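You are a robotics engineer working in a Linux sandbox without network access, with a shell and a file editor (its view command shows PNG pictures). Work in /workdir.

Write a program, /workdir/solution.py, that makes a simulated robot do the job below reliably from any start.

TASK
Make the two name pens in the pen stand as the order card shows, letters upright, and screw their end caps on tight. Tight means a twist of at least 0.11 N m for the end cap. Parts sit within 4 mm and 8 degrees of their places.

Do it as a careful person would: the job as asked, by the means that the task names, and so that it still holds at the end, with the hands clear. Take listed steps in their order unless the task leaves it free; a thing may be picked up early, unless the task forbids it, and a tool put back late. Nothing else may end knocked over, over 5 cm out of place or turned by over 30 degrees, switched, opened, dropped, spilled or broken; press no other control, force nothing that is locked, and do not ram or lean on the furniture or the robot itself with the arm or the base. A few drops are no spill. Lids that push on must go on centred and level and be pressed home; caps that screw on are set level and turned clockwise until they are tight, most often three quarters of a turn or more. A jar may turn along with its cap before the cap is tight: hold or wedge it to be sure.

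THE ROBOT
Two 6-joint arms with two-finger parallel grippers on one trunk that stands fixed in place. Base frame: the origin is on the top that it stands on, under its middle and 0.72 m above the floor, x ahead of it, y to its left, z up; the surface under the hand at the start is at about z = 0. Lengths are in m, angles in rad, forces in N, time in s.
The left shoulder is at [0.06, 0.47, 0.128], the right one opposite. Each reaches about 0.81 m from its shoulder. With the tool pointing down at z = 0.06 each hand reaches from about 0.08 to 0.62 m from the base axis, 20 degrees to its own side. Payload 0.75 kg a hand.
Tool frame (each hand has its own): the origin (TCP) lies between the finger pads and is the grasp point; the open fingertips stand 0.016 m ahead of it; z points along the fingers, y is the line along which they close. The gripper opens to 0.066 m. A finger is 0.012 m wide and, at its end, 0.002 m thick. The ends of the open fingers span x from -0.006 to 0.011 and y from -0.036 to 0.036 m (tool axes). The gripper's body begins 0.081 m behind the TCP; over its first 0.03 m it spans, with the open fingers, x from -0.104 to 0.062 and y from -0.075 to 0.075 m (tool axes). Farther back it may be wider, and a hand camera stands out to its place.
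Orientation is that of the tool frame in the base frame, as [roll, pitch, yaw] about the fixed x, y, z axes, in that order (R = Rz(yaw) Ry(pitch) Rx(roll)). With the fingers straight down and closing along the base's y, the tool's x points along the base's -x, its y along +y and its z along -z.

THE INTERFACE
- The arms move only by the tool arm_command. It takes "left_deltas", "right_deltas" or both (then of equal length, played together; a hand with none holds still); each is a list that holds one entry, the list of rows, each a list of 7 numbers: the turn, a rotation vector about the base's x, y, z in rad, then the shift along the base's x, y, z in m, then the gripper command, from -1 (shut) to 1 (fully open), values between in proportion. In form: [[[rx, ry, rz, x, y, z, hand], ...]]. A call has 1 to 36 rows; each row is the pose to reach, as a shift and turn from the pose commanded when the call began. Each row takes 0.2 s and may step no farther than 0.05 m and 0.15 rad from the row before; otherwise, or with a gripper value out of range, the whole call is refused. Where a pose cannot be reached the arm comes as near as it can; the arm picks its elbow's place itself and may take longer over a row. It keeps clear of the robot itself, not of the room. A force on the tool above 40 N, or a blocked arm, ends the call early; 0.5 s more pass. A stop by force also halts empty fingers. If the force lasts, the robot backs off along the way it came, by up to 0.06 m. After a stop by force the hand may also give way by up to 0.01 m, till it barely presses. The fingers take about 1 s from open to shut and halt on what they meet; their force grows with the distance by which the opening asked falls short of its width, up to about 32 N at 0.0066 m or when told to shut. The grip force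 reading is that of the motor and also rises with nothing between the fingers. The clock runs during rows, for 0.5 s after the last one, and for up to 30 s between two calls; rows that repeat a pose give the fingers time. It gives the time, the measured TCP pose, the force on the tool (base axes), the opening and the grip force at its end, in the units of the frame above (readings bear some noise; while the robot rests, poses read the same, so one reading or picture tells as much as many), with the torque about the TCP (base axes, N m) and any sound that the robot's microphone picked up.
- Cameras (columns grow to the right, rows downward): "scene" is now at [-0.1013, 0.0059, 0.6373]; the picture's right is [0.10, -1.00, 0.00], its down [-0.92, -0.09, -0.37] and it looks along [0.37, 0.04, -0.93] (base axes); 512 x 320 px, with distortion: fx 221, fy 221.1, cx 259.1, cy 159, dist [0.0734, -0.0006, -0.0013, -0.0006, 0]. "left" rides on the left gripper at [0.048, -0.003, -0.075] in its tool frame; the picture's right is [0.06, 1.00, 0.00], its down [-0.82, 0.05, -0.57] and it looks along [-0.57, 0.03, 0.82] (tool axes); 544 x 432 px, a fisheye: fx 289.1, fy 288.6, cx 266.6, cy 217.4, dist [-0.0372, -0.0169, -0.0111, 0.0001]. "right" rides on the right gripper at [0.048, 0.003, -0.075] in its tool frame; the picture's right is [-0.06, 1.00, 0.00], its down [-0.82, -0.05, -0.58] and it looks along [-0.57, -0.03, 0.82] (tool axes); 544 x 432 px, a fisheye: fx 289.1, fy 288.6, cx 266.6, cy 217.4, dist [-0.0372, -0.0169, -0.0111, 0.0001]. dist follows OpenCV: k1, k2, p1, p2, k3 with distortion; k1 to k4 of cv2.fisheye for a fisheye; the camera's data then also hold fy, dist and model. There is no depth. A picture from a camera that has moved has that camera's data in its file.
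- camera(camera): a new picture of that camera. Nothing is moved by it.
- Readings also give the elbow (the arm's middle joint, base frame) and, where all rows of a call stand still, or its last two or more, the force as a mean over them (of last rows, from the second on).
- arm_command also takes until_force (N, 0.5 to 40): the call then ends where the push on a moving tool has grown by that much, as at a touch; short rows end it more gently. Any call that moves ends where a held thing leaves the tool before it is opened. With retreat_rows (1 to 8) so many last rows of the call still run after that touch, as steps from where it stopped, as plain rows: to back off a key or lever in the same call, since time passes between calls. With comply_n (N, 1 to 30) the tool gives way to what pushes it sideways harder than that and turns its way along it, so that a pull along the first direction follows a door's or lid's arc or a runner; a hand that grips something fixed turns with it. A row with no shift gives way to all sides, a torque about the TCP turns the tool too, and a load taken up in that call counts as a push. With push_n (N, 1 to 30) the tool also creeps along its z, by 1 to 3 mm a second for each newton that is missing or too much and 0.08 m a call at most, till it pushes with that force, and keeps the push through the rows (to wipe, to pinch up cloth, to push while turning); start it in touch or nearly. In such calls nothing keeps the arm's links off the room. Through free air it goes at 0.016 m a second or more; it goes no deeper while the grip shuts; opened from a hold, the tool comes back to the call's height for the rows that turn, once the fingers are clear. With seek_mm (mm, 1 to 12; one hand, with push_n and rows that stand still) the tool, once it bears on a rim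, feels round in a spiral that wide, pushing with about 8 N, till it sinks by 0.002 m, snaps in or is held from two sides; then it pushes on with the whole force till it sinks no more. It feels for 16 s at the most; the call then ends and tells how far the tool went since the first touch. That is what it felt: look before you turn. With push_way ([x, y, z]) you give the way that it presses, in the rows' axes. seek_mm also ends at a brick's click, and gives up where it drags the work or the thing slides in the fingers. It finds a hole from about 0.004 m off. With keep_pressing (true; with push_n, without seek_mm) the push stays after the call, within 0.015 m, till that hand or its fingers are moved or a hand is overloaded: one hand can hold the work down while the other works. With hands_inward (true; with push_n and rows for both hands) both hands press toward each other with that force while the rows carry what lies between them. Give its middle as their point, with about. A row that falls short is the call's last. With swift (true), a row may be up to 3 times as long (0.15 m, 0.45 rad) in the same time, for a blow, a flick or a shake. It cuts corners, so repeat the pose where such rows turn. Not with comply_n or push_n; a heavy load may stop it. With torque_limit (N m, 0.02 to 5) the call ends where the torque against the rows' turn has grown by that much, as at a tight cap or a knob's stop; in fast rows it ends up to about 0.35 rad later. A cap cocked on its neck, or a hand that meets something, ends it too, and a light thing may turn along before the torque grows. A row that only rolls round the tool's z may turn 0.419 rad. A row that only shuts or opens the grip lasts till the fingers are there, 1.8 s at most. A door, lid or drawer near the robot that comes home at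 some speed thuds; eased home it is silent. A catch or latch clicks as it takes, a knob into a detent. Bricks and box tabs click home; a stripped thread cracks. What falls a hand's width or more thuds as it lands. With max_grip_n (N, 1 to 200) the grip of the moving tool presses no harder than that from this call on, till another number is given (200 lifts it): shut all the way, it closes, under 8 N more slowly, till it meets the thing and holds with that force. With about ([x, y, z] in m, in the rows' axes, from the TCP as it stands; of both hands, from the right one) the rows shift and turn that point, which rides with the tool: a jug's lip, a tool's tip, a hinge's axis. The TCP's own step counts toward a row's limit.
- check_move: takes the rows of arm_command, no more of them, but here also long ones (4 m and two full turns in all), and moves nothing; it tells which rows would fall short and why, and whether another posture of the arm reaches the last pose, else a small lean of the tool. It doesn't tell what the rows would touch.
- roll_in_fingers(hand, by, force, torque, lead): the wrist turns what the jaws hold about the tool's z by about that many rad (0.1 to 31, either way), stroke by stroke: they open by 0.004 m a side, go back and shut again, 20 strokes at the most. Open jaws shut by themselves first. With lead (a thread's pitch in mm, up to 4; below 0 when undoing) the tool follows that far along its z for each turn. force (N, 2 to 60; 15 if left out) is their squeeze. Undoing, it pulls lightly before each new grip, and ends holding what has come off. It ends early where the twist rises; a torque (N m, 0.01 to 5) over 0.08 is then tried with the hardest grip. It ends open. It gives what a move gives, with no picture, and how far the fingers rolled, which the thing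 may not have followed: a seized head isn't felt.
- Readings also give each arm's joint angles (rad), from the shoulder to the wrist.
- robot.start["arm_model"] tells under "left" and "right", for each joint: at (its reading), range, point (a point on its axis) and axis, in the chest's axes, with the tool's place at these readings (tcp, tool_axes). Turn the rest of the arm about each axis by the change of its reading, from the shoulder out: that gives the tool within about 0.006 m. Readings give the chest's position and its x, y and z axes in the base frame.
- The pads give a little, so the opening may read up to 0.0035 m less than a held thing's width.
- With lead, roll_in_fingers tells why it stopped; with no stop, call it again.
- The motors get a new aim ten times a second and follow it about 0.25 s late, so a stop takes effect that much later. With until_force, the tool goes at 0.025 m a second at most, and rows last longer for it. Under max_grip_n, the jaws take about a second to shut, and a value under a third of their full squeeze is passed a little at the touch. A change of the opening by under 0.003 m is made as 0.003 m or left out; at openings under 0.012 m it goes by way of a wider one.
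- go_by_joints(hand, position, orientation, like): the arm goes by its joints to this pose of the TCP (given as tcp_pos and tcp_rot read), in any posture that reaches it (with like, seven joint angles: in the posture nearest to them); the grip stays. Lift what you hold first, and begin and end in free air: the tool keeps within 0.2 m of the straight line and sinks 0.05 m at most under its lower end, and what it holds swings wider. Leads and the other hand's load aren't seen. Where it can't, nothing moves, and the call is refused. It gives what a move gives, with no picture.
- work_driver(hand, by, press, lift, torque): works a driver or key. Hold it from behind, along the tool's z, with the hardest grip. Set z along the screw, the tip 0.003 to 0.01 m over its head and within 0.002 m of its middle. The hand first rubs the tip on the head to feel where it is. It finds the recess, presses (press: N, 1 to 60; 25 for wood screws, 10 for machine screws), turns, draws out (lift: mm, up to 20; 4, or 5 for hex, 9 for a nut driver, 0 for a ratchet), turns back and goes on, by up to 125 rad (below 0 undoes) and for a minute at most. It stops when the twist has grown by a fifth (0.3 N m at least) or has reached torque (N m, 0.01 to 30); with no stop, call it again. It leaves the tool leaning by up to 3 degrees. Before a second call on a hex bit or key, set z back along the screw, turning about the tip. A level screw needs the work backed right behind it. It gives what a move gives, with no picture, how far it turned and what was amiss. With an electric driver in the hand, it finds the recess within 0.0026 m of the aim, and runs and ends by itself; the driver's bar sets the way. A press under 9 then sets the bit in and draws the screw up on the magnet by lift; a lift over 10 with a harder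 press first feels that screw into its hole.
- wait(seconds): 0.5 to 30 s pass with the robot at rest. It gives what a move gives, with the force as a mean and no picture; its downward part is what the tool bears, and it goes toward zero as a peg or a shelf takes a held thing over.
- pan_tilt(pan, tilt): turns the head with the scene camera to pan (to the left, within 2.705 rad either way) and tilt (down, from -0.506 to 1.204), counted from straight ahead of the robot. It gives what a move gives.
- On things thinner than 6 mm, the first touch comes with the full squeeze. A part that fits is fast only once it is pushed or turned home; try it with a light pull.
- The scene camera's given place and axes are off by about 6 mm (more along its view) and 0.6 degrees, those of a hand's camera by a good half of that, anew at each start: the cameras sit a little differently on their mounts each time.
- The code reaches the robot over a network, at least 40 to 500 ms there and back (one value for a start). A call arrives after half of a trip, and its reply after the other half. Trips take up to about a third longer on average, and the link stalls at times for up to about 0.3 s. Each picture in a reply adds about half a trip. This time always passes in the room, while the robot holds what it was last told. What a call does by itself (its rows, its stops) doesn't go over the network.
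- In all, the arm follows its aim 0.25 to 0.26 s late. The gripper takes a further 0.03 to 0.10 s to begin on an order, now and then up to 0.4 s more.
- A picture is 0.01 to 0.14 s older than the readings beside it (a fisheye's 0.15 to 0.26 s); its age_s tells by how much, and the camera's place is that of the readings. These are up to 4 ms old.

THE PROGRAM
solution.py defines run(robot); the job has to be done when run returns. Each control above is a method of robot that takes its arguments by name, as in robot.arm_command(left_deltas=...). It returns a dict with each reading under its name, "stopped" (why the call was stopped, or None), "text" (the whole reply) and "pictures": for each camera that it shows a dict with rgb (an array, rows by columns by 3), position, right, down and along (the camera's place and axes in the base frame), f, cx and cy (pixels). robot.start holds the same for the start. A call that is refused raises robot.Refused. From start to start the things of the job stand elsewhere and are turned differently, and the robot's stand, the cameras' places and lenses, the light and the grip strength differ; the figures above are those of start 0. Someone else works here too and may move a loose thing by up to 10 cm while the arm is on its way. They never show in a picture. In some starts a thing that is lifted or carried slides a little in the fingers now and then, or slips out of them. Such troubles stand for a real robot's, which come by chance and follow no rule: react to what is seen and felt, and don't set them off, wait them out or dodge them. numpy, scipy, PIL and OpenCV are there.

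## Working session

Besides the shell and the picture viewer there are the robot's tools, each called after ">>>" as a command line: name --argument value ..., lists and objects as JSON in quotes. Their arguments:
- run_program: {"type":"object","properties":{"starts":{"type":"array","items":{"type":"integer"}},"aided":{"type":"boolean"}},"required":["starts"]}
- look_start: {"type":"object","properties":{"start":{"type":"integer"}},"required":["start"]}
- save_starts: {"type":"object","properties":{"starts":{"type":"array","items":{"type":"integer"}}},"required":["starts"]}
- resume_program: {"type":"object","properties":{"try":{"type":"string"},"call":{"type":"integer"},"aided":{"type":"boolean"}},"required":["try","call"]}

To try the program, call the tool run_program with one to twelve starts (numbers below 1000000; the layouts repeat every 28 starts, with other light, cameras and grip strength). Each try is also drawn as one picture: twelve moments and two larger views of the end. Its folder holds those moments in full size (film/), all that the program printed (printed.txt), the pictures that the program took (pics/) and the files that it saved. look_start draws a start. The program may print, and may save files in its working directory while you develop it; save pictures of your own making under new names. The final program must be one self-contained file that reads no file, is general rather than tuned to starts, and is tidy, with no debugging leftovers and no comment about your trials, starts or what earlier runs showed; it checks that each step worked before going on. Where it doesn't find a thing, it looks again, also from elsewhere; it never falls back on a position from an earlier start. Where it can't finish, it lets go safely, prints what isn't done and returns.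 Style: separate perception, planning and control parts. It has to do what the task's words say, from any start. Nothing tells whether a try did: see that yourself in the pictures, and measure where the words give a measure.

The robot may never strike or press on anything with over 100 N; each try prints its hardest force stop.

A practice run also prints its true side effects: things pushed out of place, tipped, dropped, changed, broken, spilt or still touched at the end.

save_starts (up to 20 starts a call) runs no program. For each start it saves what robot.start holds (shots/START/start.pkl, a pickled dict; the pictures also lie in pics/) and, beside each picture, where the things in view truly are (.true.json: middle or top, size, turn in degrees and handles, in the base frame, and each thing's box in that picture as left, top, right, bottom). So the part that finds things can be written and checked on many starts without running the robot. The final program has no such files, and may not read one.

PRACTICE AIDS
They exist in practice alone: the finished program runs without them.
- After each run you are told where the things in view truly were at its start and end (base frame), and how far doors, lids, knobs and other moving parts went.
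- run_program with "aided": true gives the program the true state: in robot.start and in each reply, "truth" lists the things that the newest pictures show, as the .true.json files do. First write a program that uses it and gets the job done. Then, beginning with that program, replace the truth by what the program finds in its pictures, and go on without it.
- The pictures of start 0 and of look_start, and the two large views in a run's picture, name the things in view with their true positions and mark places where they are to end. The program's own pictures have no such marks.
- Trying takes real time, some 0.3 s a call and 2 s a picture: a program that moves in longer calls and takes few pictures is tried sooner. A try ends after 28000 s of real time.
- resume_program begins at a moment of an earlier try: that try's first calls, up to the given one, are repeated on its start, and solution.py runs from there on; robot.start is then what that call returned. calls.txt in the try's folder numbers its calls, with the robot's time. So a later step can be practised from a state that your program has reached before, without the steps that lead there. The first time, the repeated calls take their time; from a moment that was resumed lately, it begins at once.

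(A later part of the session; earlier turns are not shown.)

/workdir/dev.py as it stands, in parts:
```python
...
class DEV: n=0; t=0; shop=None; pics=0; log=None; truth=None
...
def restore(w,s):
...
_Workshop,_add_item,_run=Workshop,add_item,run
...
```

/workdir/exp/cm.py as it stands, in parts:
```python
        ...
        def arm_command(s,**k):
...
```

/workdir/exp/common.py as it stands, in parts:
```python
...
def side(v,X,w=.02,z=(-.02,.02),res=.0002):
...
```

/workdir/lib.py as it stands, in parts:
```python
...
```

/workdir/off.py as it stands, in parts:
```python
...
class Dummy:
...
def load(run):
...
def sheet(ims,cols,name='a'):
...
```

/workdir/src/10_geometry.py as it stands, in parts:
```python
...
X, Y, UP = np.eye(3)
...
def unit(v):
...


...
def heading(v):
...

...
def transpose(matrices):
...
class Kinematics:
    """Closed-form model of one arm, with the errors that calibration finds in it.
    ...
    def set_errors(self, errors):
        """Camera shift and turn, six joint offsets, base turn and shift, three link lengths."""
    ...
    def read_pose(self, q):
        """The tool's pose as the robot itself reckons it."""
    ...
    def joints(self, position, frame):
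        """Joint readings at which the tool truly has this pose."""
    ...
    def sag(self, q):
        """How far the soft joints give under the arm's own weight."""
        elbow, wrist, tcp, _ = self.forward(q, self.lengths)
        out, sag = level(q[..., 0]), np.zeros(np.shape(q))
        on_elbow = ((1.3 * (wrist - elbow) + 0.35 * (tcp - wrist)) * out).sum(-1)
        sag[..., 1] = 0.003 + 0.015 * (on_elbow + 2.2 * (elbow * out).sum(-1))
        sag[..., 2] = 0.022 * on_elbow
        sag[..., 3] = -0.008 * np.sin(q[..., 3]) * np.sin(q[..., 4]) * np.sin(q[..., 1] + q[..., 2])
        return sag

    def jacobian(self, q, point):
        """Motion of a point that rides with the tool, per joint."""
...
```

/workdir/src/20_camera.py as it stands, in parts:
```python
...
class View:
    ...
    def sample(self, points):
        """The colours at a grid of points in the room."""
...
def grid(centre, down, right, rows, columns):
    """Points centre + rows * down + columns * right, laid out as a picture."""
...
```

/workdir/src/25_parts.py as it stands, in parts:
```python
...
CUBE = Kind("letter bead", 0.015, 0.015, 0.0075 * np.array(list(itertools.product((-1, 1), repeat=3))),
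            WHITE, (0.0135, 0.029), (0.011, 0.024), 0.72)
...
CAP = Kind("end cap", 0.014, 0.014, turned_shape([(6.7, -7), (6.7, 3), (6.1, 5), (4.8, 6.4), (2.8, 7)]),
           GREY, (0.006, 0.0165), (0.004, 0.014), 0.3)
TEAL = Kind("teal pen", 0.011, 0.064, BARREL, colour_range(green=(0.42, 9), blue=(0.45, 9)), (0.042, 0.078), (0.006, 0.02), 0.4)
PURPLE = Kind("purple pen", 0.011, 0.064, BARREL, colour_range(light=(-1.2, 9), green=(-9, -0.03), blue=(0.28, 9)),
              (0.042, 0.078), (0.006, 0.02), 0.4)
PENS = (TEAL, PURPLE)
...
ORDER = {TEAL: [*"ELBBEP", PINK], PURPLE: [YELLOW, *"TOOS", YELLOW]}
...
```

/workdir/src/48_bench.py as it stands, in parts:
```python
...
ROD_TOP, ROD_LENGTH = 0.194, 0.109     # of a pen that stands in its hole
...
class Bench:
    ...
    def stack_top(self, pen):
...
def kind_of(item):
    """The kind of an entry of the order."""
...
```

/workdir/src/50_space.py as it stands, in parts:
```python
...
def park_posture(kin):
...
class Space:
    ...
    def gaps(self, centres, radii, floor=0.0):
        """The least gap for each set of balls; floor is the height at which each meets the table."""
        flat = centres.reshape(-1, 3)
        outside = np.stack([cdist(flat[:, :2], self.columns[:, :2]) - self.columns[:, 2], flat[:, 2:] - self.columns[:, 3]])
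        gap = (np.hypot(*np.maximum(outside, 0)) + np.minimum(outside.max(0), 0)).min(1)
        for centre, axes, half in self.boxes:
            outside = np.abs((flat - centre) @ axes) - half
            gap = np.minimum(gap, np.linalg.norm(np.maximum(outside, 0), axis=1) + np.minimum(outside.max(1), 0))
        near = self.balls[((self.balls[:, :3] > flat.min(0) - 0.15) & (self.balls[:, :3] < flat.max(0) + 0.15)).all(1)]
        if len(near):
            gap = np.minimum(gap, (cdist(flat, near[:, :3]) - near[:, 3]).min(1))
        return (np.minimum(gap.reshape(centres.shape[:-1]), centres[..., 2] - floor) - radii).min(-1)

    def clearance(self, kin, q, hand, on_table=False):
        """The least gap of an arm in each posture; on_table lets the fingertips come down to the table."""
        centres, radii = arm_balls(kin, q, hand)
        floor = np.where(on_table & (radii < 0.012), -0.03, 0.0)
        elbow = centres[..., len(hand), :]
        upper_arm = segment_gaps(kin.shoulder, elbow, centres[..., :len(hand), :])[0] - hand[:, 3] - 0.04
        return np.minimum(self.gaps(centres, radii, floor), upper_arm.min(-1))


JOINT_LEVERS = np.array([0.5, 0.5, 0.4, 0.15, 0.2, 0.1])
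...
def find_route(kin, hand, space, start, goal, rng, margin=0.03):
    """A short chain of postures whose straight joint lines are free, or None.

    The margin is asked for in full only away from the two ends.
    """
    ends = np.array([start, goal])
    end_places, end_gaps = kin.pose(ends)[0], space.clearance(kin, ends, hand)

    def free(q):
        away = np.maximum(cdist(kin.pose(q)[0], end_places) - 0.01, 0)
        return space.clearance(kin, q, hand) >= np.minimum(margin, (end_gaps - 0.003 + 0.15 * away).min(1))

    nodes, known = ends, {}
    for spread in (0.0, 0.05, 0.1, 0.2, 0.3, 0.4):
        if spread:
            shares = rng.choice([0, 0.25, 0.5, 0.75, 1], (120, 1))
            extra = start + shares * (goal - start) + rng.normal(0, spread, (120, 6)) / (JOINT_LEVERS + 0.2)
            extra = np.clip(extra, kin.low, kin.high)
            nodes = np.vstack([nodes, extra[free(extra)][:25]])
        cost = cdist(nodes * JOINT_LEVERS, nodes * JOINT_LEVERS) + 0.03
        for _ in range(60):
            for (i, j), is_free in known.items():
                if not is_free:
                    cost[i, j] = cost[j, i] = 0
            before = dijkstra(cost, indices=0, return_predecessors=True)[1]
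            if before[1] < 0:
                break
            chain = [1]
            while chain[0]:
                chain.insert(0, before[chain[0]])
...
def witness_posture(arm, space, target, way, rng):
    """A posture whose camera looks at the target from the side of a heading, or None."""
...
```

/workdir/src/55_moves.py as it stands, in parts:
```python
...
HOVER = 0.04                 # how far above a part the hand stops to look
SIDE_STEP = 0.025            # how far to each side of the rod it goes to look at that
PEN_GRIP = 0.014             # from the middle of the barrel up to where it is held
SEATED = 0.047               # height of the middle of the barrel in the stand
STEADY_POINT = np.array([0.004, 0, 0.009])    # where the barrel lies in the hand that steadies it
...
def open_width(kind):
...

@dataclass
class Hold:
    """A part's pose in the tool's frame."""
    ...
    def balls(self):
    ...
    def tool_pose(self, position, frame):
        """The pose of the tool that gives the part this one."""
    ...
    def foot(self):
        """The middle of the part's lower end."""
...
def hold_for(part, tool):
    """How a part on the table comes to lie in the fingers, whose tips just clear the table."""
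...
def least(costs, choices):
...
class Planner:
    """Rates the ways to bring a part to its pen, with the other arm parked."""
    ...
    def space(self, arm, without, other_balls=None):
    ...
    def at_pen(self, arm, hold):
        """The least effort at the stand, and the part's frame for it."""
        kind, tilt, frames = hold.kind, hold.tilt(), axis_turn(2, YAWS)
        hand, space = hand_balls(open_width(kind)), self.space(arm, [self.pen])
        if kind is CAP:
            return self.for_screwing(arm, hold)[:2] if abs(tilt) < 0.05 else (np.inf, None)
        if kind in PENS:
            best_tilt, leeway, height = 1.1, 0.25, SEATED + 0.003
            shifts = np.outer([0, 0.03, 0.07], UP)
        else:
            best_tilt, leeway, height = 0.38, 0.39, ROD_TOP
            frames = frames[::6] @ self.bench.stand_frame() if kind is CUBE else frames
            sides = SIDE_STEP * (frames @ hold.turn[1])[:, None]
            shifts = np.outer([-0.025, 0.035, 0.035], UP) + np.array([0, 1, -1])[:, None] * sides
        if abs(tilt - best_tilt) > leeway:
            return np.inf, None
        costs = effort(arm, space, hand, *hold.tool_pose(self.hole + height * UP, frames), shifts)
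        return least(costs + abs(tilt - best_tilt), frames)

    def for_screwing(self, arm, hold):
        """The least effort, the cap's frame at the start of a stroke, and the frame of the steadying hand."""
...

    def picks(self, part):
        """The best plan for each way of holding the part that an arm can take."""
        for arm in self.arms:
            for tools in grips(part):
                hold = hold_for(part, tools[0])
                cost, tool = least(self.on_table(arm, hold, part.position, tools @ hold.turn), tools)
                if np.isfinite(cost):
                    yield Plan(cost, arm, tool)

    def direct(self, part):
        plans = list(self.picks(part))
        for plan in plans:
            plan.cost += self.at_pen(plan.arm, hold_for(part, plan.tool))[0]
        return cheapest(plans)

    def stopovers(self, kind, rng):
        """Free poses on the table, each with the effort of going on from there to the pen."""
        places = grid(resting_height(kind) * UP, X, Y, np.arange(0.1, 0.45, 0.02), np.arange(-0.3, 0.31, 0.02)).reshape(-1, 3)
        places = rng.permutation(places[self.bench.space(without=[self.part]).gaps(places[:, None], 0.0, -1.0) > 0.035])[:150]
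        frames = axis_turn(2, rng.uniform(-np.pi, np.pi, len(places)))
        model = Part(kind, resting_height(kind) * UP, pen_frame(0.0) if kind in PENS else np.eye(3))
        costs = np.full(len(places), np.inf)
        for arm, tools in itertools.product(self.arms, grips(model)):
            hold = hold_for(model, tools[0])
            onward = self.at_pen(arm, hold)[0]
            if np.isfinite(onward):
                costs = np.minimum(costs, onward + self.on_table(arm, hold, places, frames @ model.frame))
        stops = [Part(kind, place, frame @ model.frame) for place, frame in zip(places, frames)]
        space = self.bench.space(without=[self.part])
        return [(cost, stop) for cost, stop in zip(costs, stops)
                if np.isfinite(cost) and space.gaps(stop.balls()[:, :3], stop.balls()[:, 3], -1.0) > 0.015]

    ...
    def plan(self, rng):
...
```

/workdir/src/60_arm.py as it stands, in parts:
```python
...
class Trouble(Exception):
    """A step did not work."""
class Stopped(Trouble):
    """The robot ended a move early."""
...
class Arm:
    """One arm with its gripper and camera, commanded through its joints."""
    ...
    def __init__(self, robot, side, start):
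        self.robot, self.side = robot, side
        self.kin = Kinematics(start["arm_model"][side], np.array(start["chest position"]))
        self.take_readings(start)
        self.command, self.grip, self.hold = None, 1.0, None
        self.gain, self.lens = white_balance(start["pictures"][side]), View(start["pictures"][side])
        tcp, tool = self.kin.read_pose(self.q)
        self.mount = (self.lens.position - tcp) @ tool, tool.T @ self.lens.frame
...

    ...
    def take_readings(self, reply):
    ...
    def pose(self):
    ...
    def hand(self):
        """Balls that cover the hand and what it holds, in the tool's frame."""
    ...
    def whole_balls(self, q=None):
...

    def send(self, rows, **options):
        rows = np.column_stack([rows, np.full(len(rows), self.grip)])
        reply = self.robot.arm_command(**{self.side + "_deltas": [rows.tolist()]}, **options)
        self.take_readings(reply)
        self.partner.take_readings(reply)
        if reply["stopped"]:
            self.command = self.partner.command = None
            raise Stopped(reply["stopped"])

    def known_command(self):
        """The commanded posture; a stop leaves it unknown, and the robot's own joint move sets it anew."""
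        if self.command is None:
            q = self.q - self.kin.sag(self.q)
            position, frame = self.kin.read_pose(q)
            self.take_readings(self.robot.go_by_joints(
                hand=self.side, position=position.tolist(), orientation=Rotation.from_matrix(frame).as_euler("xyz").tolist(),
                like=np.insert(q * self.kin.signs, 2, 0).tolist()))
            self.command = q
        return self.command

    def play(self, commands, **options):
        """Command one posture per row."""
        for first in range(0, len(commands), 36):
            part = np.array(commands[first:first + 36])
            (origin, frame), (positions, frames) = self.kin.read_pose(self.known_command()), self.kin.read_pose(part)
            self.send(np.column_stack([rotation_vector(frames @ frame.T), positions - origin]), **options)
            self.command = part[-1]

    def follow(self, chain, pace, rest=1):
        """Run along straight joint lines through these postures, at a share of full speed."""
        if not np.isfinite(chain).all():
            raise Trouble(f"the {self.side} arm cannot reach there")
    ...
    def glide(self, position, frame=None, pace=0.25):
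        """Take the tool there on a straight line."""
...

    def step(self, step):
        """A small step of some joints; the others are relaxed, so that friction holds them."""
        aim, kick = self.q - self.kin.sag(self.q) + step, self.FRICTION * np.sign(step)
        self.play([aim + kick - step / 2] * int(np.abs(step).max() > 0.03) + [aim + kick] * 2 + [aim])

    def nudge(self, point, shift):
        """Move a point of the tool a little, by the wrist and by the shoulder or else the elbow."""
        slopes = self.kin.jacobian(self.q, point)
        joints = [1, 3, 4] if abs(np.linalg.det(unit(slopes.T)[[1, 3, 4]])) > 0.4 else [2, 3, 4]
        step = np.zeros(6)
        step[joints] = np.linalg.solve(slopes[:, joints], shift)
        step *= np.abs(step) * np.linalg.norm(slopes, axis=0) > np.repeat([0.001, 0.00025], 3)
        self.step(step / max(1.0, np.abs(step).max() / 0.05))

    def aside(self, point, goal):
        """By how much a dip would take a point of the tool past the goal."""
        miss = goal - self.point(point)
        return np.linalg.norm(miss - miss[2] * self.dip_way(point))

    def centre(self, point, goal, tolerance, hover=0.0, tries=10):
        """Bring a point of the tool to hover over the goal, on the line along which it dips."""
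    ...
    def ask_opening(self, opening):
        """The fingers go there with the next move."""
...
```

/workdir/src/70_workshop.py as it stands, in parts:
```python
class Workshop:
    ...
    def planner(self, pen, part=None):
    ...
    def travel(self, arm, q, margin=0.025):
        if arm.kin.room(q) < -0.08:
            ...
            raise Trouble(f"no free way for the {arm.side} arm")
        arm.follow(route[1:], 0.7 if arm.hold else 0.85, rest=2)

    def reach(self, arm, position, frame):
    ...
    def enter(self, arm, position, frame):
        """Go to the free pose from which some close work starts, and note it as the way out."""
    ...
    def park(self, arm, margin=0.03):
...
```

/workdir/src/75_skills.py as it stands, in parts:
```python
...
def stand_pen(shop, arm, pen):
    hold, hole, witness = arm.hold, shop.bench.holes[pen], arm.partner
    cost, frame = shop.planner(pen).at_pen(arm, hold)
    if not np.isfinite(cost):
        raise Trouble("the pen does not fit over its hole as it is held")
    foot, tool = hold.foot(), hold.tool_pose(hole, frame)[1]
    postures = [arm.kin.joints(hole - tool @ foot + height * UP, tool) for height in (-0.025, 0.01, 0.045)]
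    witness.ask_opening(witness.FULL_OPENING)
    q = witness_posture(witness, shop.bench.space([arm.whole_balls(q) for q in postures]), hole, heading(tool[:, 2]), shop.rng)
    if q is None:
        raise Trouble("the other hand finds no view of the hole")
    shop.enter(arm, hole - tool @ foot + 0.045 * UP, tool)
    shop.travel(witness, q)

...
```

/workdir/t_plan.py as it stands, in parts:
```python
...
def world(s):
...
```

```bash
cd /workdir && cat runs/047*/steps.txt runs/047*/log.txt | cut -c1-200
```

```text
458 r nudge q 0.72 0.46 1.73 -0.36 1.35 -0.68 ask   0.0   0.0   0.0  -0.0  -9.8   0.0 got  -1.1  -1.1   0.6  -0.5 -14.1  -1.3
459 r dip q 0.71 0.46 1.73 -0.36 1.34 -0.68 ask   0.0  18.4   0.0   0.0   0.0   0.0 got   0.2  13.7  -0.8  -0.1   0.5  -1.2
460 r nudge q 0.71 0.47 1.73 -0.36 1.34 -0.68 ask   0.0   5.8   0.0   1.3   3.4   0.0 got   0.7   3.0  -2.8  -0.7   4.4   1.0
461 r nudge q 0.72 0.48 1.72 -0.36 1.34 -0.68 ask   0.0   5.4   0.0   0.0   3.0   0.0 got   0.7   1.1  -1.1  -1.5   4.0  -0.6
462 r nudge q 0.72 0.48 1.72 -0.36 1.35 -0.68 ask   0.0   5.5   0.0   1.5   0.0   0.0 got  -0.0   1.2  -1.0   0.2   1.1   1.8
475 r nudge q 1.48 0.56 1.52 -1.03 1.51 2.11 ask   0.0  13.1   0.0   3.0 -11.3   0.0 got  -0.3  10.8   2.2   5.9 -16.7   2.2
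476 r nudge q 1.48 0.57 1.52 -1.03 1.49 2.11 ask   0.0   0.0   0.0  -2.6   2.6   0.0 got  -0.1  -0.3   0.6  -3.4   0.0   2.5
477 r nudge q 1.48 0.57 1.52 -1.03 1.49 2.11 ask   0.0   0.0   0.0   1.1   2.3   0.0 got  -0.0   1.4  -1.1   0.2   2.3  -0.7
478 r nudge q 1.48 0.57 1.52 -1.03 1.49 2.11 ask   0.0  -0.0   0.0   1.1   0.0   0.0 got   0.1  -0.8   1.1  -0.5  -1.0   0.8
479 r nudge q 1.48 0.57 1.52 -1.03 1.49 2.11 ask   0.0  -0.0   0.0   1.2   1.2   0.0 got   0.0   0.0   0.0   0.0   0.0   0.0
480 r nudge q 1.48 0.57 1.52 -1.03 1.49 2.11 ask   0.0  -0.0   0.0   1.2   1.2   0.0 got   0.0   0.0   0.0   0.0   0.0   0.0
481 r nudge q 1.48 0.57 1.52 -1.03 1.49 2.11 ask   0.0  -0.0   0.0   1.2   1.2   0.0 got   0.2   0.3  -0.5   0.1   0.3  -0.1
482 r nudge q 1.48 0.57 1.52 -1.03 1.49 2.11 ask   0.0   0.0   0.0   0.0   1.7   0.0 got  -0.2   0.2  -0.7  -0.1   0.1  -0.5
483 r nudge q 1.48 0.57 1.52 -1.03 1.49 2.11 ask   0.0   0.0   0.0   1.3   1.9   0.0 got   0.2  -0.0   0.0   0.1   0.1   0.1
484 r nudge q 1.48 0.57 1.52 -1.03 1.49 2.11 ask   0.0   0.0   0.0   0.0   2.0   0.0 got   0.3   0.3  -1.8   0.2   0.9  -1.1
487 r nudge q 1.48 0.57 1.52 -1.03 1.49 2.11 ask   0.0   0.0   0.0  -0.0   3.1   0.0 got   0.0   0.1  -0.6   0.0   0.3  -0.4
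488 r nudge q 1.48 0.57 1.52 -1.03 1.50 2.11 ask   0.0   0.0   0.0  -0.0   3.5   0.0 got  -0.2   0.2  -0.7  -0.1   0.1  -0.5
489 r nudge q 1.48 0.57 1.52 -1.03 1.50 2.11 ask   0.0   0.0   0.0   0.0   3.7   0.0 got   0.0   0.0   0.0   0.0   0.0   0.0
490 r nudge q 1.48 0.57 1.52 -1.03 1.50 2.11 ask   0.0   0.0   0.0   0.0   3.7   0.0 got   0.0   0.0   0.0   0.0   0.0   0.0
491 r nudge q 1.48 0.57 1.52 -1.03 1.50 2.11 ask   0.0   0.0   0.0   0.0   3.7   0.0 got   0.2  -0.0   0.0   0.1   0.1   0.1
492 r nudge q 1.48 0.57 1.52 -1.03 1.50 2.11 ask   0.0   0.0   0.0  -0.0   3.8   0.0 got   0.0  -0.2  -0.1   0.0   0.1  -0.2
493 r nudge q 1.48 0.57 1.52 -1.03 1.50 2.11 ask   0.0   2.4   0.0  -0.0   3.7   0.0 got  -0.2  -0.2   0.4   0.7  -1.0   1.0
494 r nudge q 1.48 0.57 1.52 -1.03 1.49 2.11 ask   0.0   0.0   0.0  -0.0   4.2   0.0 got  -0.2   0.2   0.0  -0.1  -0.3   0.1
495 r nudge q 1.48 0.57 1.52 -1.03 1.49 2.11 ask   0.0   0.0   0.0   0.0   4.1   0.0 got  -0.1   1.1  -2.4   0.9   2.1  -0.3
496 r nudge q 1.48 0.57 1.52 -1.03 1.50 2.11 ask   0.0   0.0   0.0   0.0   4.4   0.0 got   0.1  -1.0   1.5  -0.8  -1.4  -1.4
499 r nudge q 1.48 0.57 1.52 -1.03 1.49 2.11 ask   0.0   0.0   0.0   0.0   4.2   0.0 got   0.0  -0.0  -0.4  -0.1  -0.0   0.7
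500 r nudge q 1.48 0.57 1.52 -1.03 1.49 2.11 ask   0.0   0.0   0.0   0.0   4.7   0.0 got   0.0   1.2  -1.5   0.2   2.4  -0.2
501 r nudge q 1.48 0.57 1.52 -1.03 1.50 2.11 ask   0.0   0.0   0.0   0.0   3.9   0.0 got   0.0   0.0   0.0   0.0   0.0   0.0
502 r nudge q 1.48 0.57 1.52 -1.03 1.50 2.11 ask   0.0   0.0   0.0   0.0   3.9   0.0 got   0.2  -0.2  -0.0   0.1   0.3  -0.1
503 r nudge q 1.48 0.57 1.52 -1.03 1.50 2.11 ask   0.0   2.4   0.0   0.0   3.9   0.0 got  -0.2   1.1  -3.8  -0.2   0.9  -4.9
504 r nudge q 1.48 0.57 1.51 -1.03 1.50 2.10 ask   0.0   3.5   0.0   1.8   5.8   0.0 got   0.5   9.0  -4.9   0.4   9.3  -2.9
505 r nudge q 1.48 0.58 1.51 -1.03 1.51 2.10 ask   0.0  -0.0   0.0   1.2   1.9   0.0 got  -0.2  -1.0  -0.6   1.0  -1.3  -4.5
506 r nudge q 1.48 0.58 1.51 -1.03 1.51 2.10 ask   0.0  -0.0   0.0   0.0   2.8   0.0 got  -0.4   0.3  -2.8   0.3   1.5  -1.0
507 r nudge q 1.48 0.58 1.51 -1.03 1.51 2.10 ask   0.0   0.0   0.0   2.0   3.5   0.0 got   0.0   0.0   0.0   0.0   0.0   0.0
508 r nudge q 1.48 0.58 1.51 -1.03 1.51 2.10 ask   0.0   0.0   0.0   2.0   3.5   0.0 got  -0.1   0.3  -0.7   0.4   0.6   1.1
511 r dip q 1.48 0.58 1.50 -1.03 1.51 2.10 ask   0.0  22.5   0.0   0.0   0.0   0.0 got   2.2   9.7  -1.3  -7.6   4.5  -3.0
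512 r dip q 1.48 0.59 1.50 -1.04 1.51 2.09 ask  -0.0  -6.8  -0.0  -0.0  -0.0  -0.0 got   0.1  -0.7   0.5   0.4  -1.2  -0.2
513 r nudge q 1.48 0.59 1.50 -1.04 1.51 2.09 ask   0.0  -5.2   0.0   3.0   3.6   0.0 got   0.2  -0.2   0.0   2.0   3.3   1.2
514 r nudge q 1.48 0.59 1.50 -1.03 1.52 2.10 ask   0.0  -4.9   0.0   0.0   0.0   0.0 got  -0.2  -0.5  -0.4   1.8  -0.3  -2.5
515 r nudge q 1.48 0.59 1.50 -1.03 1.51 2.09 ask   0.0  -4.4   0.0  -0.0   0.0   0.0 got  -0.0  -1.3   0.8   1.0  -1.4  -4.9
516 r nudge q 1.48 0.59 1.50 -1.03 1.51 2.09 ask   0.0  -3.7   0.0  -2.3   0.0   0.0 got  -0.0   1.3  -1.6  -3.3  -1.7   1.1
517 r nudge q 1.48 0.59 1.50 -1.03 1.51 2.09 ask   0.0  -4.0   0.0   1.5   4.0   0.0 got  -0.0   0.2  -0.6   0.1   0.7  -2.2
518 r nudge q 1.48 0.59 1.50 -1.03 1.51 2.09 ask   0.0  -3.8   0.0   1.4   3.5   0.0 got  -0.0  -0.2   0.3   0.8   1.0   2.8
519 r nudge q 1.48 0.59 1.50 -1.03 1.51 2.09 ask   0.0  -3.7   0.0   0.0   2.7   0.0 got   0.1  -0.4   0.5  -0.4  -0.3  -1.8
520 r nudge q 1.48 0.59 1.50 -1.03 1.51 2.09 ask   0.0  -3.5   0.0   0.0   2.4   0.0 got  -0.3   0.3  -1.8   1.3   2.6   0.4
521 r nudge q 1.48 0.59 1.50 -1.03 1.52 2.09 ask   0.0  -3.1   0.0   0.0   1.3   0.0 got   0.7  -2.4   3.0  -1.1  -1.9  -1.1
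524 r dip q 1.48 0.58 1.50 -1.03 1.51 2.09 ask   0.0  22.6   0.0   0.0   0.0   0.0 got   2.7  12.8  -8.6 -11.5   9.5 -10.3
525 r dip q 1.48 0.60 1.50 -1.04 1.52 2.08 ask  -0.0  -6.8  -0.0  -0.0  -0.0  -0.0 got  -0.2   0.5  -4.8   3.6   1.2  -8.6
526 r nudge q 1.48 0.60 1.49 -1.04 1.52 2.07 ask   0.0  -0.0   0.0   0.0   7.8   0.0 got  -0.2   0.5  -6.5   2.1   8.8  -5.6
527 r nudge q 1.48 0.60 1.48 -1.04 1.53 2.06 ask   0.0   0.0   0.0  -0.0   4.7   0.0 got   0.2   0.3  -0.5  -0.8   1.2  -1.7
528 r nudge q 1.48 0.60 1.48 -1.04 1.53 2.06 ask   0.0   0.0   0.0   0.0   4.0   0.0 got  -0.0  -0.5   0.3  -0.0   0.3  -0.7
529 r nudge q 1.48 0.60 1.48 -1.04 1.53 2.06 ask   0.0   0.0   0.0   0.0   3.3   0.0 got  -0.4  -0.4   0.4  -0.2  -0.3  -0.2
530 r nudge q 1.48 0.60 1.48 -1.04 1.53 2.06 ask   0.0   0.0   0.0   1.4   2.6   0.0 got   0.0   0.0   0.0   0.0   0.0   0.0
531 r nudge q 1.48 0.60 1.48 -1.04 1.53 2.06 ask   0.0   0.0   0.0   1.4   2.6   0.0 got  -0.2   0.7  -1.2   0.9   1.0   2.7
532 r nudge q 1.48 0.60 1.48 -1.04 1.54 2.06 ask   0.0   0.0   0.0   1.5   3.0   0.0 got   0.3  -1.4   0.7   1.5  -1.6   0.6
533 r nudge q 1.48 0.60 1.48 -1.04 1.53 2.06 ask   0.0   2.8   0.0  -0.0   4.5   0.0 got  -0.2   1.4  -2.0   0.9   2.0  -0.7
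534 r nudge q 1.48 0.60 1.48 -1.04 1.54 2.06 ask   0.0   2.6   0.0  -0.0   4.2   0.0 got   0.2  -0.6   0.8   0.1   0.3  -0.7
535 r nudge q 1.48 0.60 1.48 -1.04 1.54 2.06 ask   0.0   2.9   0.0  -1.8   3.3   0.0 got  -0.1   1.4  -0.7  -2.6   3.0   2.1
538 r dip q 1.48 0.60 1.48 -1.04 1.54 2.06 ask   0.0  22.6   0.0   0.0   0.0   0.0 got   0.9  18.1  -2.5   0.9   3.1   0.0
539 r dip q 1.49 0.62 1.48 -1.04 1.54 2.06 ask  -0.0  -6.8  -0.0  -0.0  -0.0  -0.0 got  -0.1  -1.8   2.0   0.2  -3.2  -2.0
540 r nudge q 1.49 0.61 1.48 -1.04 1.54 2.06 ask   0.0 -12.2   0.0  -6.1   0.0   0.0 got  -0.1  -0.8   0.4  -4.0  -1.7   2.0
541 r nudge q 1.49 0.61 1.48 -1.04 1.54 2.06 ask   0.0 -11.8   0.0  -1.7   2.0   0.0 got  -0.2  -0.7  -0.5   0.9   1.3   2.0
542 r nudge q 1.48 0.61 1.48 -1.04 1.54 2.07 ask   0.0 -11.1   0.0  -1.7   1.2   0.0 got   0.6  -1.2   1.5  -0.9   0.5   6.7
543 r nudge q 1.49 0.61 1.48 -1.04 1.54 2.07 ask   0.0 -10.0   0.0  -2.2   1.3   0.0 got   0.1   1.1  -2.0  -0.2   3.3   2.3
544 r nudge q 1.49 0.61 1.48 -1.04 1.54 2.07 ask   0.0  -9.7   0.0  -1.6   0.0   0.0 got  -0.2  -1.2   1.3  -1.1  -1.3  -2.3
545 r nudge q 1.49 0.61 1.48 -1.04 1.54 2.07 ask   0.0  -9.6   0.0  -0.0  -0.0   0.0 got   0.3  -0.6   0.2  -0.4   0.3  -2.9
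546 r nudge q 1.49 0.61 1.48 -1.04 1.54 2.07 ask   0.0  -8.7   0.0  -1.2  -0.0   0.0 got  -0.1  -0.0  -2.1   0.5   2.0  -2.4
547 r nudge q 1.49 0.61 1.48 -1.04 1.54 2.07 ask   0.0  -7.4   0.0  -1.2  -1.1   0.0 got   0.5  -1.0   1.5  -2.9  -1.7   1.5
548 r nudge q 1.49 0.61 1.48 -1.05 1.54 2.07 ask   0.0  -6.6   0.0   0.0   0.0   0.0 got  -0.3  -0.2  -1.2   3.1   2.3  -2.2
549 r nudge q 1.49 0.61 1.48 -1.04 1.54 2.07 ask   0.0  -6.1   0.0  -1.9  -1.8   0.0 got   0.4  -0.8   1.4  -4.3  -2.2   1.7
552 r dip q 1.49 0.61 1.48 -1.05 1.54 2.07 ask   0.0  22.7   0.0   0.0   0.0   0.0 got   4.7   9.1  -3.9 -13.3   7.5 -13.7
553 r dip q 1.49 0.62 1.48 -1.06 1.55 2.05 ask  -0.0  -6.8  -0.0  -0.0  -0.0  -0.0 got  -2.5   0.0  -5.7   1.5   0.1 -12.9
554 r nudge q 1.49 0.62 1.47 -1.06 1.55 2.04 ask   0.0  -7.9   0.0  13.5   1.6   0.0 got  -0.5  -0.9  -0.4   5.8  -0.2   0.6
555 r nudge q 1.49 0.62 1.47 -1.05 1.55 2.04 ask   0.0  -7.3   0.0   9.0   1.6   0.0 got  -0.9  -0.7  -0.2  11.9   0.4  -4.1
556 r nudge q 1.49 0.62 1.47 -1.04 1.55 2.04 ask   0.0  -7.6   0.0  -0.0  -0.0   0.0 got   0.2   0.1   0.1  -0.9   1.1  -1.3
557 r nudge q 1.49 0.62 1.47 -1.04 1.55 2.04 ask   0.0  -7.4   0.0  -0.0  -1.6   0.0 got  -0.7   0.4   1.9   0.0  -5.2   1.3
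558 r nudge q 1.49 0.62 1.47 -1.04 1.55 2.04 ask   0.0 -10.0   0.0   0.0   0.0   0.0 got  -0.3  -1.2   0.5   1.1  -1.4  -2.0
559 r nudge q 1.49 0.62 1.47 -1.04 1.54 2.04 ask   0.0  -9.5   0.0   0.0   0.0   0.0 got  -0.5  -0.4  -2.0   1.4   0.4  -4.1
560 r nudge q 1.49 0.62 1.47 -1.04 1.54 2.03 ask   0.0  -8.5   0.0   0.0   1.1   0.0 got  -0.2   0.4  -0.9  -0.1   0.4  -1.4
561 r nudge q 1.49 0.62 1.47 -1.04 1.54 2.03 ask   0.0  -8.5   0.0   0.0   0.0   0.0 got  -0.6  -1.4   0.9   0.5  -2.6  -2.0
562 r nudge q 1.49 0.61 1.47 -1.04 1.54 2.03 ask   0.0  -8.5   0.0   1.5   1.4   0.0 got  -0.2   1.1  -2.2   0.8   2.2  -1.1
563 r nudge q 1.48 0.62 1.47 -1.04 1.54 2.03 ask   0.0  -8.3   0.0   1.5   0.0   0.0 got  -0.2  -0.4   0.2   0.7  -0.2  -1.4
566 r dip q 1.48 0.62 1.47 -1.04 1.54 2.03 ask   0.0  22.7   0.0   0.0   0.0   0.0 got  -0.1  18.6  -5.4  -1.2   2.9  -0.9
451 ===== purple pen purple pen t 0
451 plan purple pen right 1.7 [0.382, -0.305, 0.005] None
454 inspect purple pen 0.57 [0.3 2.6 0. ] 0
456 inspect purple pen 0.57 [0.1 0.1 0. ] 0
463 inspect purple pen 0.55 [0. 0. 0.] 0
464 grip 0.0115 [-0.5  0.9  1.7]
471 barrel [-0.6  0.4 23.9] [-0.3 -0.9  0. ] [-0.3 -0.3 23.8]
474 barrel [ 0.8 -0.8  9.8] [-0.1  0.7  0. ] [ 1.1 -0.9  9.8]
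486 barrel [-0.1  1.2  2.8] [ 0.1  0.4 -0. ] [-0.   1.3  2.9]
498 barrel [0.  1.6 2.6] [ 0.   0.6 -0. ] [-0.   1.5  3.1]
510 barrel [0.1 1.5 2.6] [ 0.7  0.3 -0. ] [0.3 1.4 2.7]
511 dip [0.4 1.1 0.3]
523 barrel [-0.4  0.7 -0.3] [ 1.1 -0.1  0. ] [-0.3  0.6  1.5]
524 dip [0.4 1.3 0.5]
537 barrel [-0.1  0.5  2.9] [ 3.   0.6 -0. ] [0.3 0.6 3.4]
538 dip [-0.6 -0.7 -3.9]
551 barrel [ 0.7  0.4 -0.5] [ 3.3  1.1 -0. ] [0.4 0.4 0.2]
552 dip [0.7 0.8 0. ]
565 barrel [-0.3 -0.2 -0.7] [ 5.2  0.3 -0. ] [-0.3 -0.1 -1. ]
566 dip [ 0.  -0.8 -7.5]
568 in [  0.1   0.4 -24.1]
571 ===== purple pen yellow bead t 744
```

```bash
cd /workdir && cat > t.py <<'E'
from off import *
from lib import _Workshop
np.set_printoptions(precision=3)
w=_Workshop(Dummy(pickle.load(open('runs/042_start2/start.pkl','rb')))); restore(w,pickle.load(open('runs/042_start2/state_512.pkl','rb')))
a=w.arms[1]; print(a.q,a.pose()[0],a.pose()[1][:,2],w.arms[0].q); sp=w.space(a); print(sp.clearance(a.kin,a.q[None],a.hand()))
p,F=a.pose()
for h in (0.02,0.05,0.1,0.15,0.2):
    q=a.kin.joints(p+h*UP,F); print(h,q,sp.clearance(a.kin,q[None],a.hand()))
for m in (0.025,0.015,0.008):
    t=time.time(); r=find_route(a.kin,a.hand(),sp,a.q,park_posture(a.kin),w.rng,m); print(m,None if r is None else len(r),time.time()-t)
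E
python3 t.py
```

```text
[ 1.568  0.628  1.471 -0.988  1.565  2.169] [ 0.223 -0.031  0.089] [ 0.849 -0.223 -0.479] [-0.82   0.712  1.177 -0.8    1.262  0.538]
[0.002]
0.02 [ 1.568  0.595  1.456 -0.987  1.591  2.128] [0.008]
0.05 [ 1.568  0.551  1.425 -0.987  1.631  2.064] [0.017]
0.1 [ 1.568  0.492  1.348 -0.994  1.703  1.949] [0.032]
0.15 [ 1.567  0.457  1.236 -1.011  1.779  1.822] [0.046]
0.2 [ 1.567  0.449  1.082 -1.041  1.86   1.679] [0.062]
0.025 3 0.594998836517334
0.015 3 0.9731175899505615
0.008 3 0.6963949203491211
```

```bash
cd /workdir && python3 - <<'E'
def sub(p,old,new,cnt=1):
    s=open(p).read(); assert s.count(old)>=1,(p,old); open(p,'w').write(s.replace(old,new) if cnt==0 else s.replace(old,new,cnt))
# sag of the wrist pitch
sub('src/10_geometry.py','''        sag[..., 3] = -0.008 * np.sin(q[..., 3]) * np.sin(q[..., 4]) * np.sin(q[..., 1] + q[..., 2])
''','''        slope, roll, pitch = q[..., 1] + q[..., 2], q[..., 3], q[..., 4]
        sag[..., 3] = -0.008 * np.sin(slope) * np.sin(roll) * np.sin(pitch)
        sag[..., 4] = 0.008 * (np.cos(slope) * np.sin(pitch) + np.sin(slope) * np.cos(roll) * np.cos(pitch))
''')
# keep-out
p='src/50_space.py'
sub(p,'''@dataclass
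class Space:''','''def box_gaps(outside):
    """Signed distances from a box, given those from each pair of its sides along the first axis."""
    return np.linalg.norm(np.maximum(outside, 0), axis=0) + np.minimum(outside.max(0), 0)


def keep_out_gaps(kin, q, hand):
    """How far the hand is from the zone round the arm's base that the robot will not let it enter."""
    tcp, frame = kin.read_pose(q)
    centres = tcp[..., None, :] + hand[:, :3] @ transpose(frame)
    outside = np.stack([np.linalg.norm((centres - kin.shoulder)[..., :2], axis=-1) - 0.116, centres[..., 2] - 0.086])
    return box_gaps(outside) - hand[:, 3]


@dataclass
class Space:''')
sub(p,'''        gap = (np.hypot(*np.maximum(outside, 0)) + np.minimum(outside.max(0), 0)).min(1)
        for centre, axes, half in self.boxes:
            outside = np.abs((flat - centre) @ axes) - half
            gap = np.minimum(gap, np.linalg.norm(np.maximum(outside, 0), axis=1) + np.minimum(outside.max(1), 0))
''','''        gap = box_gaps(outside).min(1)
        for centre, axes, half in self.boxes:
            gap = np.minimum(gap, box_gaps((np.abs((flat - centre) @ axes) - half).T))
''')
sub(p,'''        return np.minimum(self.gaps(centres, radii, floor), upper_arm.min(-1))''','''        return np.minimum(self.gaps(centres, radii, floor), np.minimum(upper_arm, keep_out_gaps(kin, q, hand)).min(-1))''')
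sub(p,'''    nodes, known = ends, {}
    for spread in (0.0, 0.05, 0.1, 0.2, 0.3, 0.4):
        if spread:
            shares = rng.choice([0, 0.25, 0.5, 0.75, 1], (120, 1))
            extra = start + shares * (goal - start) + rng.normal(0, spread, (120, 6)) / (JOINT_LEVERS + 0.2)
            extra = np.clip(extra, kin.low, kin.high)
            nodes = np.vstack([nodes, extra[free(extra)][:25]])
        cost = cdist(nodes * JOINT_LEVERS, nodes * JOINT_LEVERS) + 0.03
        for _ in range(60):
''','''    def with_free(nodes, extra):
        extra = np.clip(extra[np.isfinite(extra).all(1)], kin.low, kin.high)
        return np.vstack([nodes, extra[free(extra)][:25]])

    lifted = kin.joints(end_places + np.array([0.05, 0.1, 0.17, 0.25])[:, None, None] * UP, end_frames).reshape(-1, 6)
    nodes, known = with_free(ends, np.vstack([lifted, park_posture(kin)])), {}
    for spread in (0.0, 0.05, 0.1, 0.03, 0.2, 0.1, 0.3, 0.4):
        if spread:
            first, second = rng.choice(nodes[:10], (2, 120))
            between = first + rng.uniform(0, 1, (120, 1)) * (second - first)
            nodes = with_free(nodes, between + rng.normal(0, spread, (120, 6)) / (JOINT_LEVERS + 0.2))
        cost = cdist(nodes * JOINT_LEVERS, nodes * JOINT_LEVERS) + 0.03
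        cost += 2 * spread * cost ** 2
        for _ in range(80):
''')
sub(p,'''    end_places, end_gaps = kin.pose(ends)[0], space.clearance(kin, ends, hand)''','''    (end_places, end_frames), end_gaps = kin.pose(ends), space.clearance(kin, ends, hand)''')
p='src/60_arm.py'
s=open(p).read()
old=s[s.index('    def send(self'):s.index('    def play(self')]
sub(p,old,'''    def send(self, rows, **options):
        rows = np.column_stack([rows, np.full(len(rows), self.grip)])
        try:
            reply = self.robot.arm_command(**{self.side + "_deltas": [rows.tolist()]}, **options)
        except self.robot.Refused as refusal:
            self.command = None
            raise Stopped(refusal) from refusal
        self.take_readings(reply)
        self.partner.take_readings(reply)
        if reply["stopped"]:
            self.command = self.partner.command = None
            raise Stopped(reply["stopped"])
        if any("out of reach" in key for key in reply):
            self.command = None
            raise Stopped(f"the {self.side} arm fell short")

    def set_command(self, q):
        """Rows count from the commanded pose; only the robot's own joint move sets that outright."""
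        position, frame = self.kin.read_pose(q)
        with suppress(self.robot.Refused):
            self.take_readings(self.robot.go_by_joints(
                hand=self.side, position=position.tolist(), orientation=Rotation.from_matrix(frame).as_euler("xyz").tolist(),
                like=np.insert(q * self.kin.signs, 2, 0).tolist()))
        self.command = q

    def known_command(self):
        if self.command is None:
            self.set_command(self.q - self.kin.sag(self.q))
        return self.command

''')
s=open(p).read()
old=s[s.index('    def step(self'):s.index('    def aside(self')]
sub(p,old,'''    def step(self, step):
        """A small step of some joints; the others are relaxed, so that friction holds them."""
        aim, kick = self.q - self.kin.sag(self.q) + self.bias + step, (self.FRICTION + self.drag) * np.sign(step)
        self.play([aim + kick - step / 2] * int(np.abs(step).max() > 0.03) + [aim + kick] * 2 + [aim])

    def nudge(self, point, shift):
        """Move a point of the tool a little, by the wrist and the shoulder or else the elbow; learn from the result."""
        slopes = self.kin.jacobian(self.q, point)
        joints = [1, 3, 4] if abs(np.linalg.det(unit(slopes.T)[[1, 3, 4]])) > 0.4 else [2, 3, 4]
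        step = np.zeros(6)
        step[joints] = np.linalg.solve(slopes[:, joints], shift)
        step *= np.abs(step) * np.linalg.norm(slopes, axis=0) > np.repeat([0.001, 0.00025], 3)
        step /= max(1.0, np.abs(step).max() / 0.05)
        expected = self.q + step
        self.step(step)
        short = 0.35 * np.clip(expected - self.q, -0.008, 0.008)
        self.bias = np.clip(self.bias + short, -0.012, 0.012)
        self.drag = np.clip(self.drag + short * np.sign(step), -self.FRICTION / 2, 0.012)

''')
sub(p,'''        self.command, self.grip, self.hold = None, 1.0, None
''','''        self.command, self.grip, self.hold = None, 1.0, None
        self.bias = self.drag = np.zeros(6)    # what sag and friction differ by in the present posture
''')
sub('src/70_workshop.py','''        arm.follow(route[1:], 0.7 if arm.hold else 0.85, rest=2)
''','''        arm.follow(route[1:], 0.7 if arm.hold else 0.85, rest=0)
        arm.set_command(arm.command)
        arm.bias = arm.drag = np.zeros(6)
''')
# at_pen gives all options
p='src/55_moves.py'
sub(p,'''        return least(costs + abs(tilt - best_tilt), frames)''','''        return costs + abs(tilt - best_tilt), frames''')
sub(p,'''        """The least effort at the stand, and the part's frame for it."""''','''        """Frames that the part can have at the stand, and the effort of each."""''')
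sub(p,'''            return self.for_screwing(arm, hold)[:2] if abs(tilt) < 0.05 else (np.inf, None)''','''            return [self.for_screwing(arm, hold)[0] if abs(tilt) < 0.05 else np.inf], [None]''')
sub(p,'''        if abs(tilt - best_tilt) > leeway:
            return np.inf, None''','''        if abs(tilt - best_tilt) > leeway:
            return [np.inf], [None]''')
sub(p,'''self.at_pen(plan.arm, hold_for(part, plan.tool))[0]''','''min(self.at_pen(plan.arm, hold_for(part, plan.tool))[0])''')
sub(p,'''onward = self.at_pen(arm, hold)[0]''','''onward = min(self.at_pen(arm, hold)[0])''')
sub(p,'''    def picks(self, part):''','''    def for_standing(self, arm, hold, rng):
        """The tool's frame over the hole, and a posture in which the other hand looks on; None if there are none."""
        hole = self.bench.holes[self.pen]
        for cost, frame in sorted(zip(*self.at_pen(arm, hold)), key=lambda option: option[0]):
            if np.isfinite(cost):
                tool = frame @ hold.turn.T
                postures = arm.kin.joints(hole - tool @ hold.foot() + np.outer([-0.025, 0.01, 0.045], UP), tool)
                space = self.bench.space([arm.whole_balls(q) for q in postures])
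                q = witness_posture(arm.partner, space, hole, heading(tool[:, 2]), rng)
                if q is not None:
                    return tool, q
        return None, None

    def picks(self, part):''')
p='src/75_skills.py'
s=open(p).read()
old=s[s.index('    cost, frame = shop.planner(pen).at_pen(arm, hold)\n    if not np.isfinite(cost):\n        raise Trouble("the pen'):s.index('    shop.enter(arm, hole - tool @ foot + 0.045')]
sub(p,old,'''    witness.ask_opening(witness.FULL_OPENING)
    foot, (tool, q) = hold.foot(), shop.planner(pen).for_standing(arm, hold, shop.rng)
    if q is None:
        raise Trouble("the pen cannot be brought over its hole as it is held")
''')
sub(p,'cost, frame = shop.planner(pen).at_pen(arm, hold)','cost, frame = least(*shop.planner(pen).at_pen(arm, hold))')
E
cat >> dev.py <<'E'
_play=Arm.play; DEV.plays=None
def play_spy(self,commands,**o):
    q=self.q.copy(); c=self.known_command().copy(); _play(self,commands,**o)
    if DEV.plays is None: DEV.plays=open('plays.pkl','wb',buffering=0)
    pickle.dump((DEV.n,self.side,sys._getframe(2).f_code.co_name,q,c,np.array(commands),self.q.copy(),self.hold is not None),DEV.plays)
Arm.play=play_spy
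E
cat > t_job.py <<'E'
from t_plan import *
import lib
class Fake:
    Refused=KeyError
def dry(s,seed=0,verbose=True):
    w=world(s); b=w.bench; out=[]; t0=time.time(); cubes=[p for p in b.parts if p.kind is CUBE]; seq={TEAL:cubes[:6],PURPLE:cubes[6:]}; rng=np.random.default_rng(seed)
    for a in w.arms:
        a.q=park_posture(a.kin); e=rng.normal(0,.6,len(a.kin.errors))*Kinematics.ERROR_SPREAD*(seed>0); a.kin.set_errors(e)
        def follow(chain,pace,rest=1,a=a):
            assert np.isfinite(chain).all(); a.q=np.array(chain[-1]); a.command=a.q
        a.follow=follow; a.set_command=lambda q:None
    def opening(a,x): a.ask_opening(x); a.opening=x
    def take(plan,part):
        a=plan.arm; w.park(a.partner); opening(a,open_width(part.kind)); h=hold_for(part,plan.tool); p=part.position-plan.tool@h.point
        w.reach(a,p+HOVER*UP,plan.tool); b.parts.remove(part); a.hold=h; opening(a,part.kind.width); return a
    for pen in PENS:
        for item in [pen,*ORDER[pen],CAP]:
            c=[p for p in b.parts if p.kind is item] if not isinstance(item,str) else seq[pen][:1]
            if isinstance(item,str): seq[pen]=seq[pen][1:]
            nm=item if isinstance(item,str) else item.name[:3]
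            try:
                if not c: raise Trouble('-')
                for _ in range(3):
                    p,part=min(((Planner(w.arms,b,pen,x).plan(w.rng),x) for x in c),key=lambda e:e[0].cost)
                    if p.cost>3.5+3*(item is CAP) or p.stopover: out.append('%s%s%s%.1f'%(nm,'' if p.arm is None else p.arm.side[0].upper(),'*' if p.stopover else ':',p.cost))
                    if not np.isfinite(p.cost): b.parts.remove(part); raise Trouble('inf %s'%part.position.round(2).tolist())
                    a=take(p,part)
                    if not p.stopover: break
                    pos,tool=a.hold.tool_pose(p.stopover.position,p.stopover.frame); w.reach(a,pos+HOVER*UP,tool); a.hold=None; opening(a,open_width(part.kind)); b.parts.append(p.stopover); c=[p.stopover]
                h=a.hold; pl=w.planner(pen); hole=b.holes[pen]
                if item is pen:
                    opening(a.partner,.066); tool,q=pl.for_standing(a,h,w.rng)
                    if q is None: raise Trouble('no witness')
                    w.reach(a,hole-tool@h.foot()+.045*UP,tool); w.travel(a.partner,q); a.glide(hole-tool@h.foot()-.014*UP-.045*unit(tool[:,2]*[1,1,0]),tool)
                elif item is CAP:
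                    cost,frame,ht=pl.for_screwing(a,h); w.reach(a,*h.tool_pose(hole*[1,1,0]+(b.stack_top(pen)+.045)*UP,frame)); opening(a.partner,.034)
                    w.reach(a.partner,hole*[1,1,0]+(SEATED+PEN_GRIP)*UP-ht@STEADY_POINT-.04*unit(ht[:,2]*[1,1,0]),ht)
                else:
                    cost,frame=least(*pl.at_pen(a,h)); pos,tool=h.tool_pose(hole*[1,1,0]+(ROD_TOP+.035)*UP,frame); w.reach(a,pos+SIDE_STEP*tool[:,1],tool); a.glide(pos,tool)
                a.hold=None; opening(a,open_width(kind_of(item)))
            except Trouble as e:
                if str(e)!='-': out.append('[%s: %s]'%(nm,e))
                for a in w.arms: a.hold=None; a.q=park_posture(a.kin)
            if item is pen: b.stacks[pen]=[]
            else: b.stacks[pen].append(item)
    try:
        for a in w.arms: w.park(a)
    except Trouble as e: out.append('[end %s]'%e)
    print(s,' '.join(out),'%.0fs'%(time.time()-t0),flush=True)
if __name__=='__main__':
    for s in eval(sys.argv[1]): dry(s,int(sys.argv[2])*(s+1))
E
export OMP_NUM_THREADS=1; python3 t_job.py 'range(0,28,2)' 1 > v/j0.txt 2>&1 & OMP_NUM_THREADS=1 timeout 560 python3 t_job.py 'range(1,28,2)' 1 > v/j1.txt 2>&1; sleep 10; cat v/j0.txt v/j1.txt
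```

```text
0  7s
2 endR*3.9 OL:3.8 3s
4  8s
6  3s
8 endR*4.0 [pur: no witness] 7s
10 endR*3.8 4s
12  6s
14 endR*3.9 4s
16  7s
18 OL*2.3 6s
20 TL*2.1 OL*2.3 3s
22 endR*3.7 9s
24 endR*3.9 4s
26 SL*7.2 4s
1 endR*3.9 6s
3 EL*2.8 EL*3.9 endR*4.0 [pur: no witness] 4s
5 pinR*3.4 7s
7 BL*2.9 6s
9 endR*3.8 7s
11 endR*3.9 3s
13 endR*3.8 7s
15 endR*3.8 [pur: no witness] 4s
17  5s
19 endR*3.8 3s
21  6s
23 EL*2.5 5s
25 pur:inf [pur: inf [0.23, -0.42, 0.01]] T:inf [T: inf [0.1, -0.02, 0.01]] yel:inf [yel: inf [0.22, -0.01, 0.01]] 3s
27 endR:inf [end: inf [0.13, -0.36, 0.01]] 7s
```

```bash
cd /workdir && cat > t.py <<'E'
from t_plan import *
ims=[]
for s in (25,27,8,15):
    w=world(s); v=w.first_view; im=np.ascontiguousarray(v.sample(grid(np.zeros(3),-X,-Y,np.linspace(-.55,.05,400),np.linspace(-.6,.6,800))))
    for p in w.bench.parts:
        for b in p.balls(): cv2.circle(im,(int((.6-b[1])/1.2*799),int((.55-b[0])/.6*399)),int(b[3]/.0015),(255,0,0),1)
    for h in w.bench.holes.values(): cv2.circle(im,(int((.6-h[1])/1.2*799),int((.55-h[0])/.6*399)),4,(0,0,255),-1)
    ims.append(im); print(s,{k.name:v.round(3).tolist() for k,v in w.bench.holes.items()})
sheet(ims,2)
E
python3 t.py
```

```text
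25 {'teal pen': [0.18, -0.011, 0.046], 'purple pen': [0.18, -0.101, 0.046]}
27 {'teal pen': [0.276, 0.003, 0.046], 'purple pen': [0.276, -0.087, 0.046]}
8 {'teal pen': [0.218, 0.039, 0.046], 'purple pen': [0.218, -0.051, 0.046]}
15 {'teal pen': [0.216, 0.093, 0.046], 'purple pen': [0.216, 0.003, 0.046]}
```

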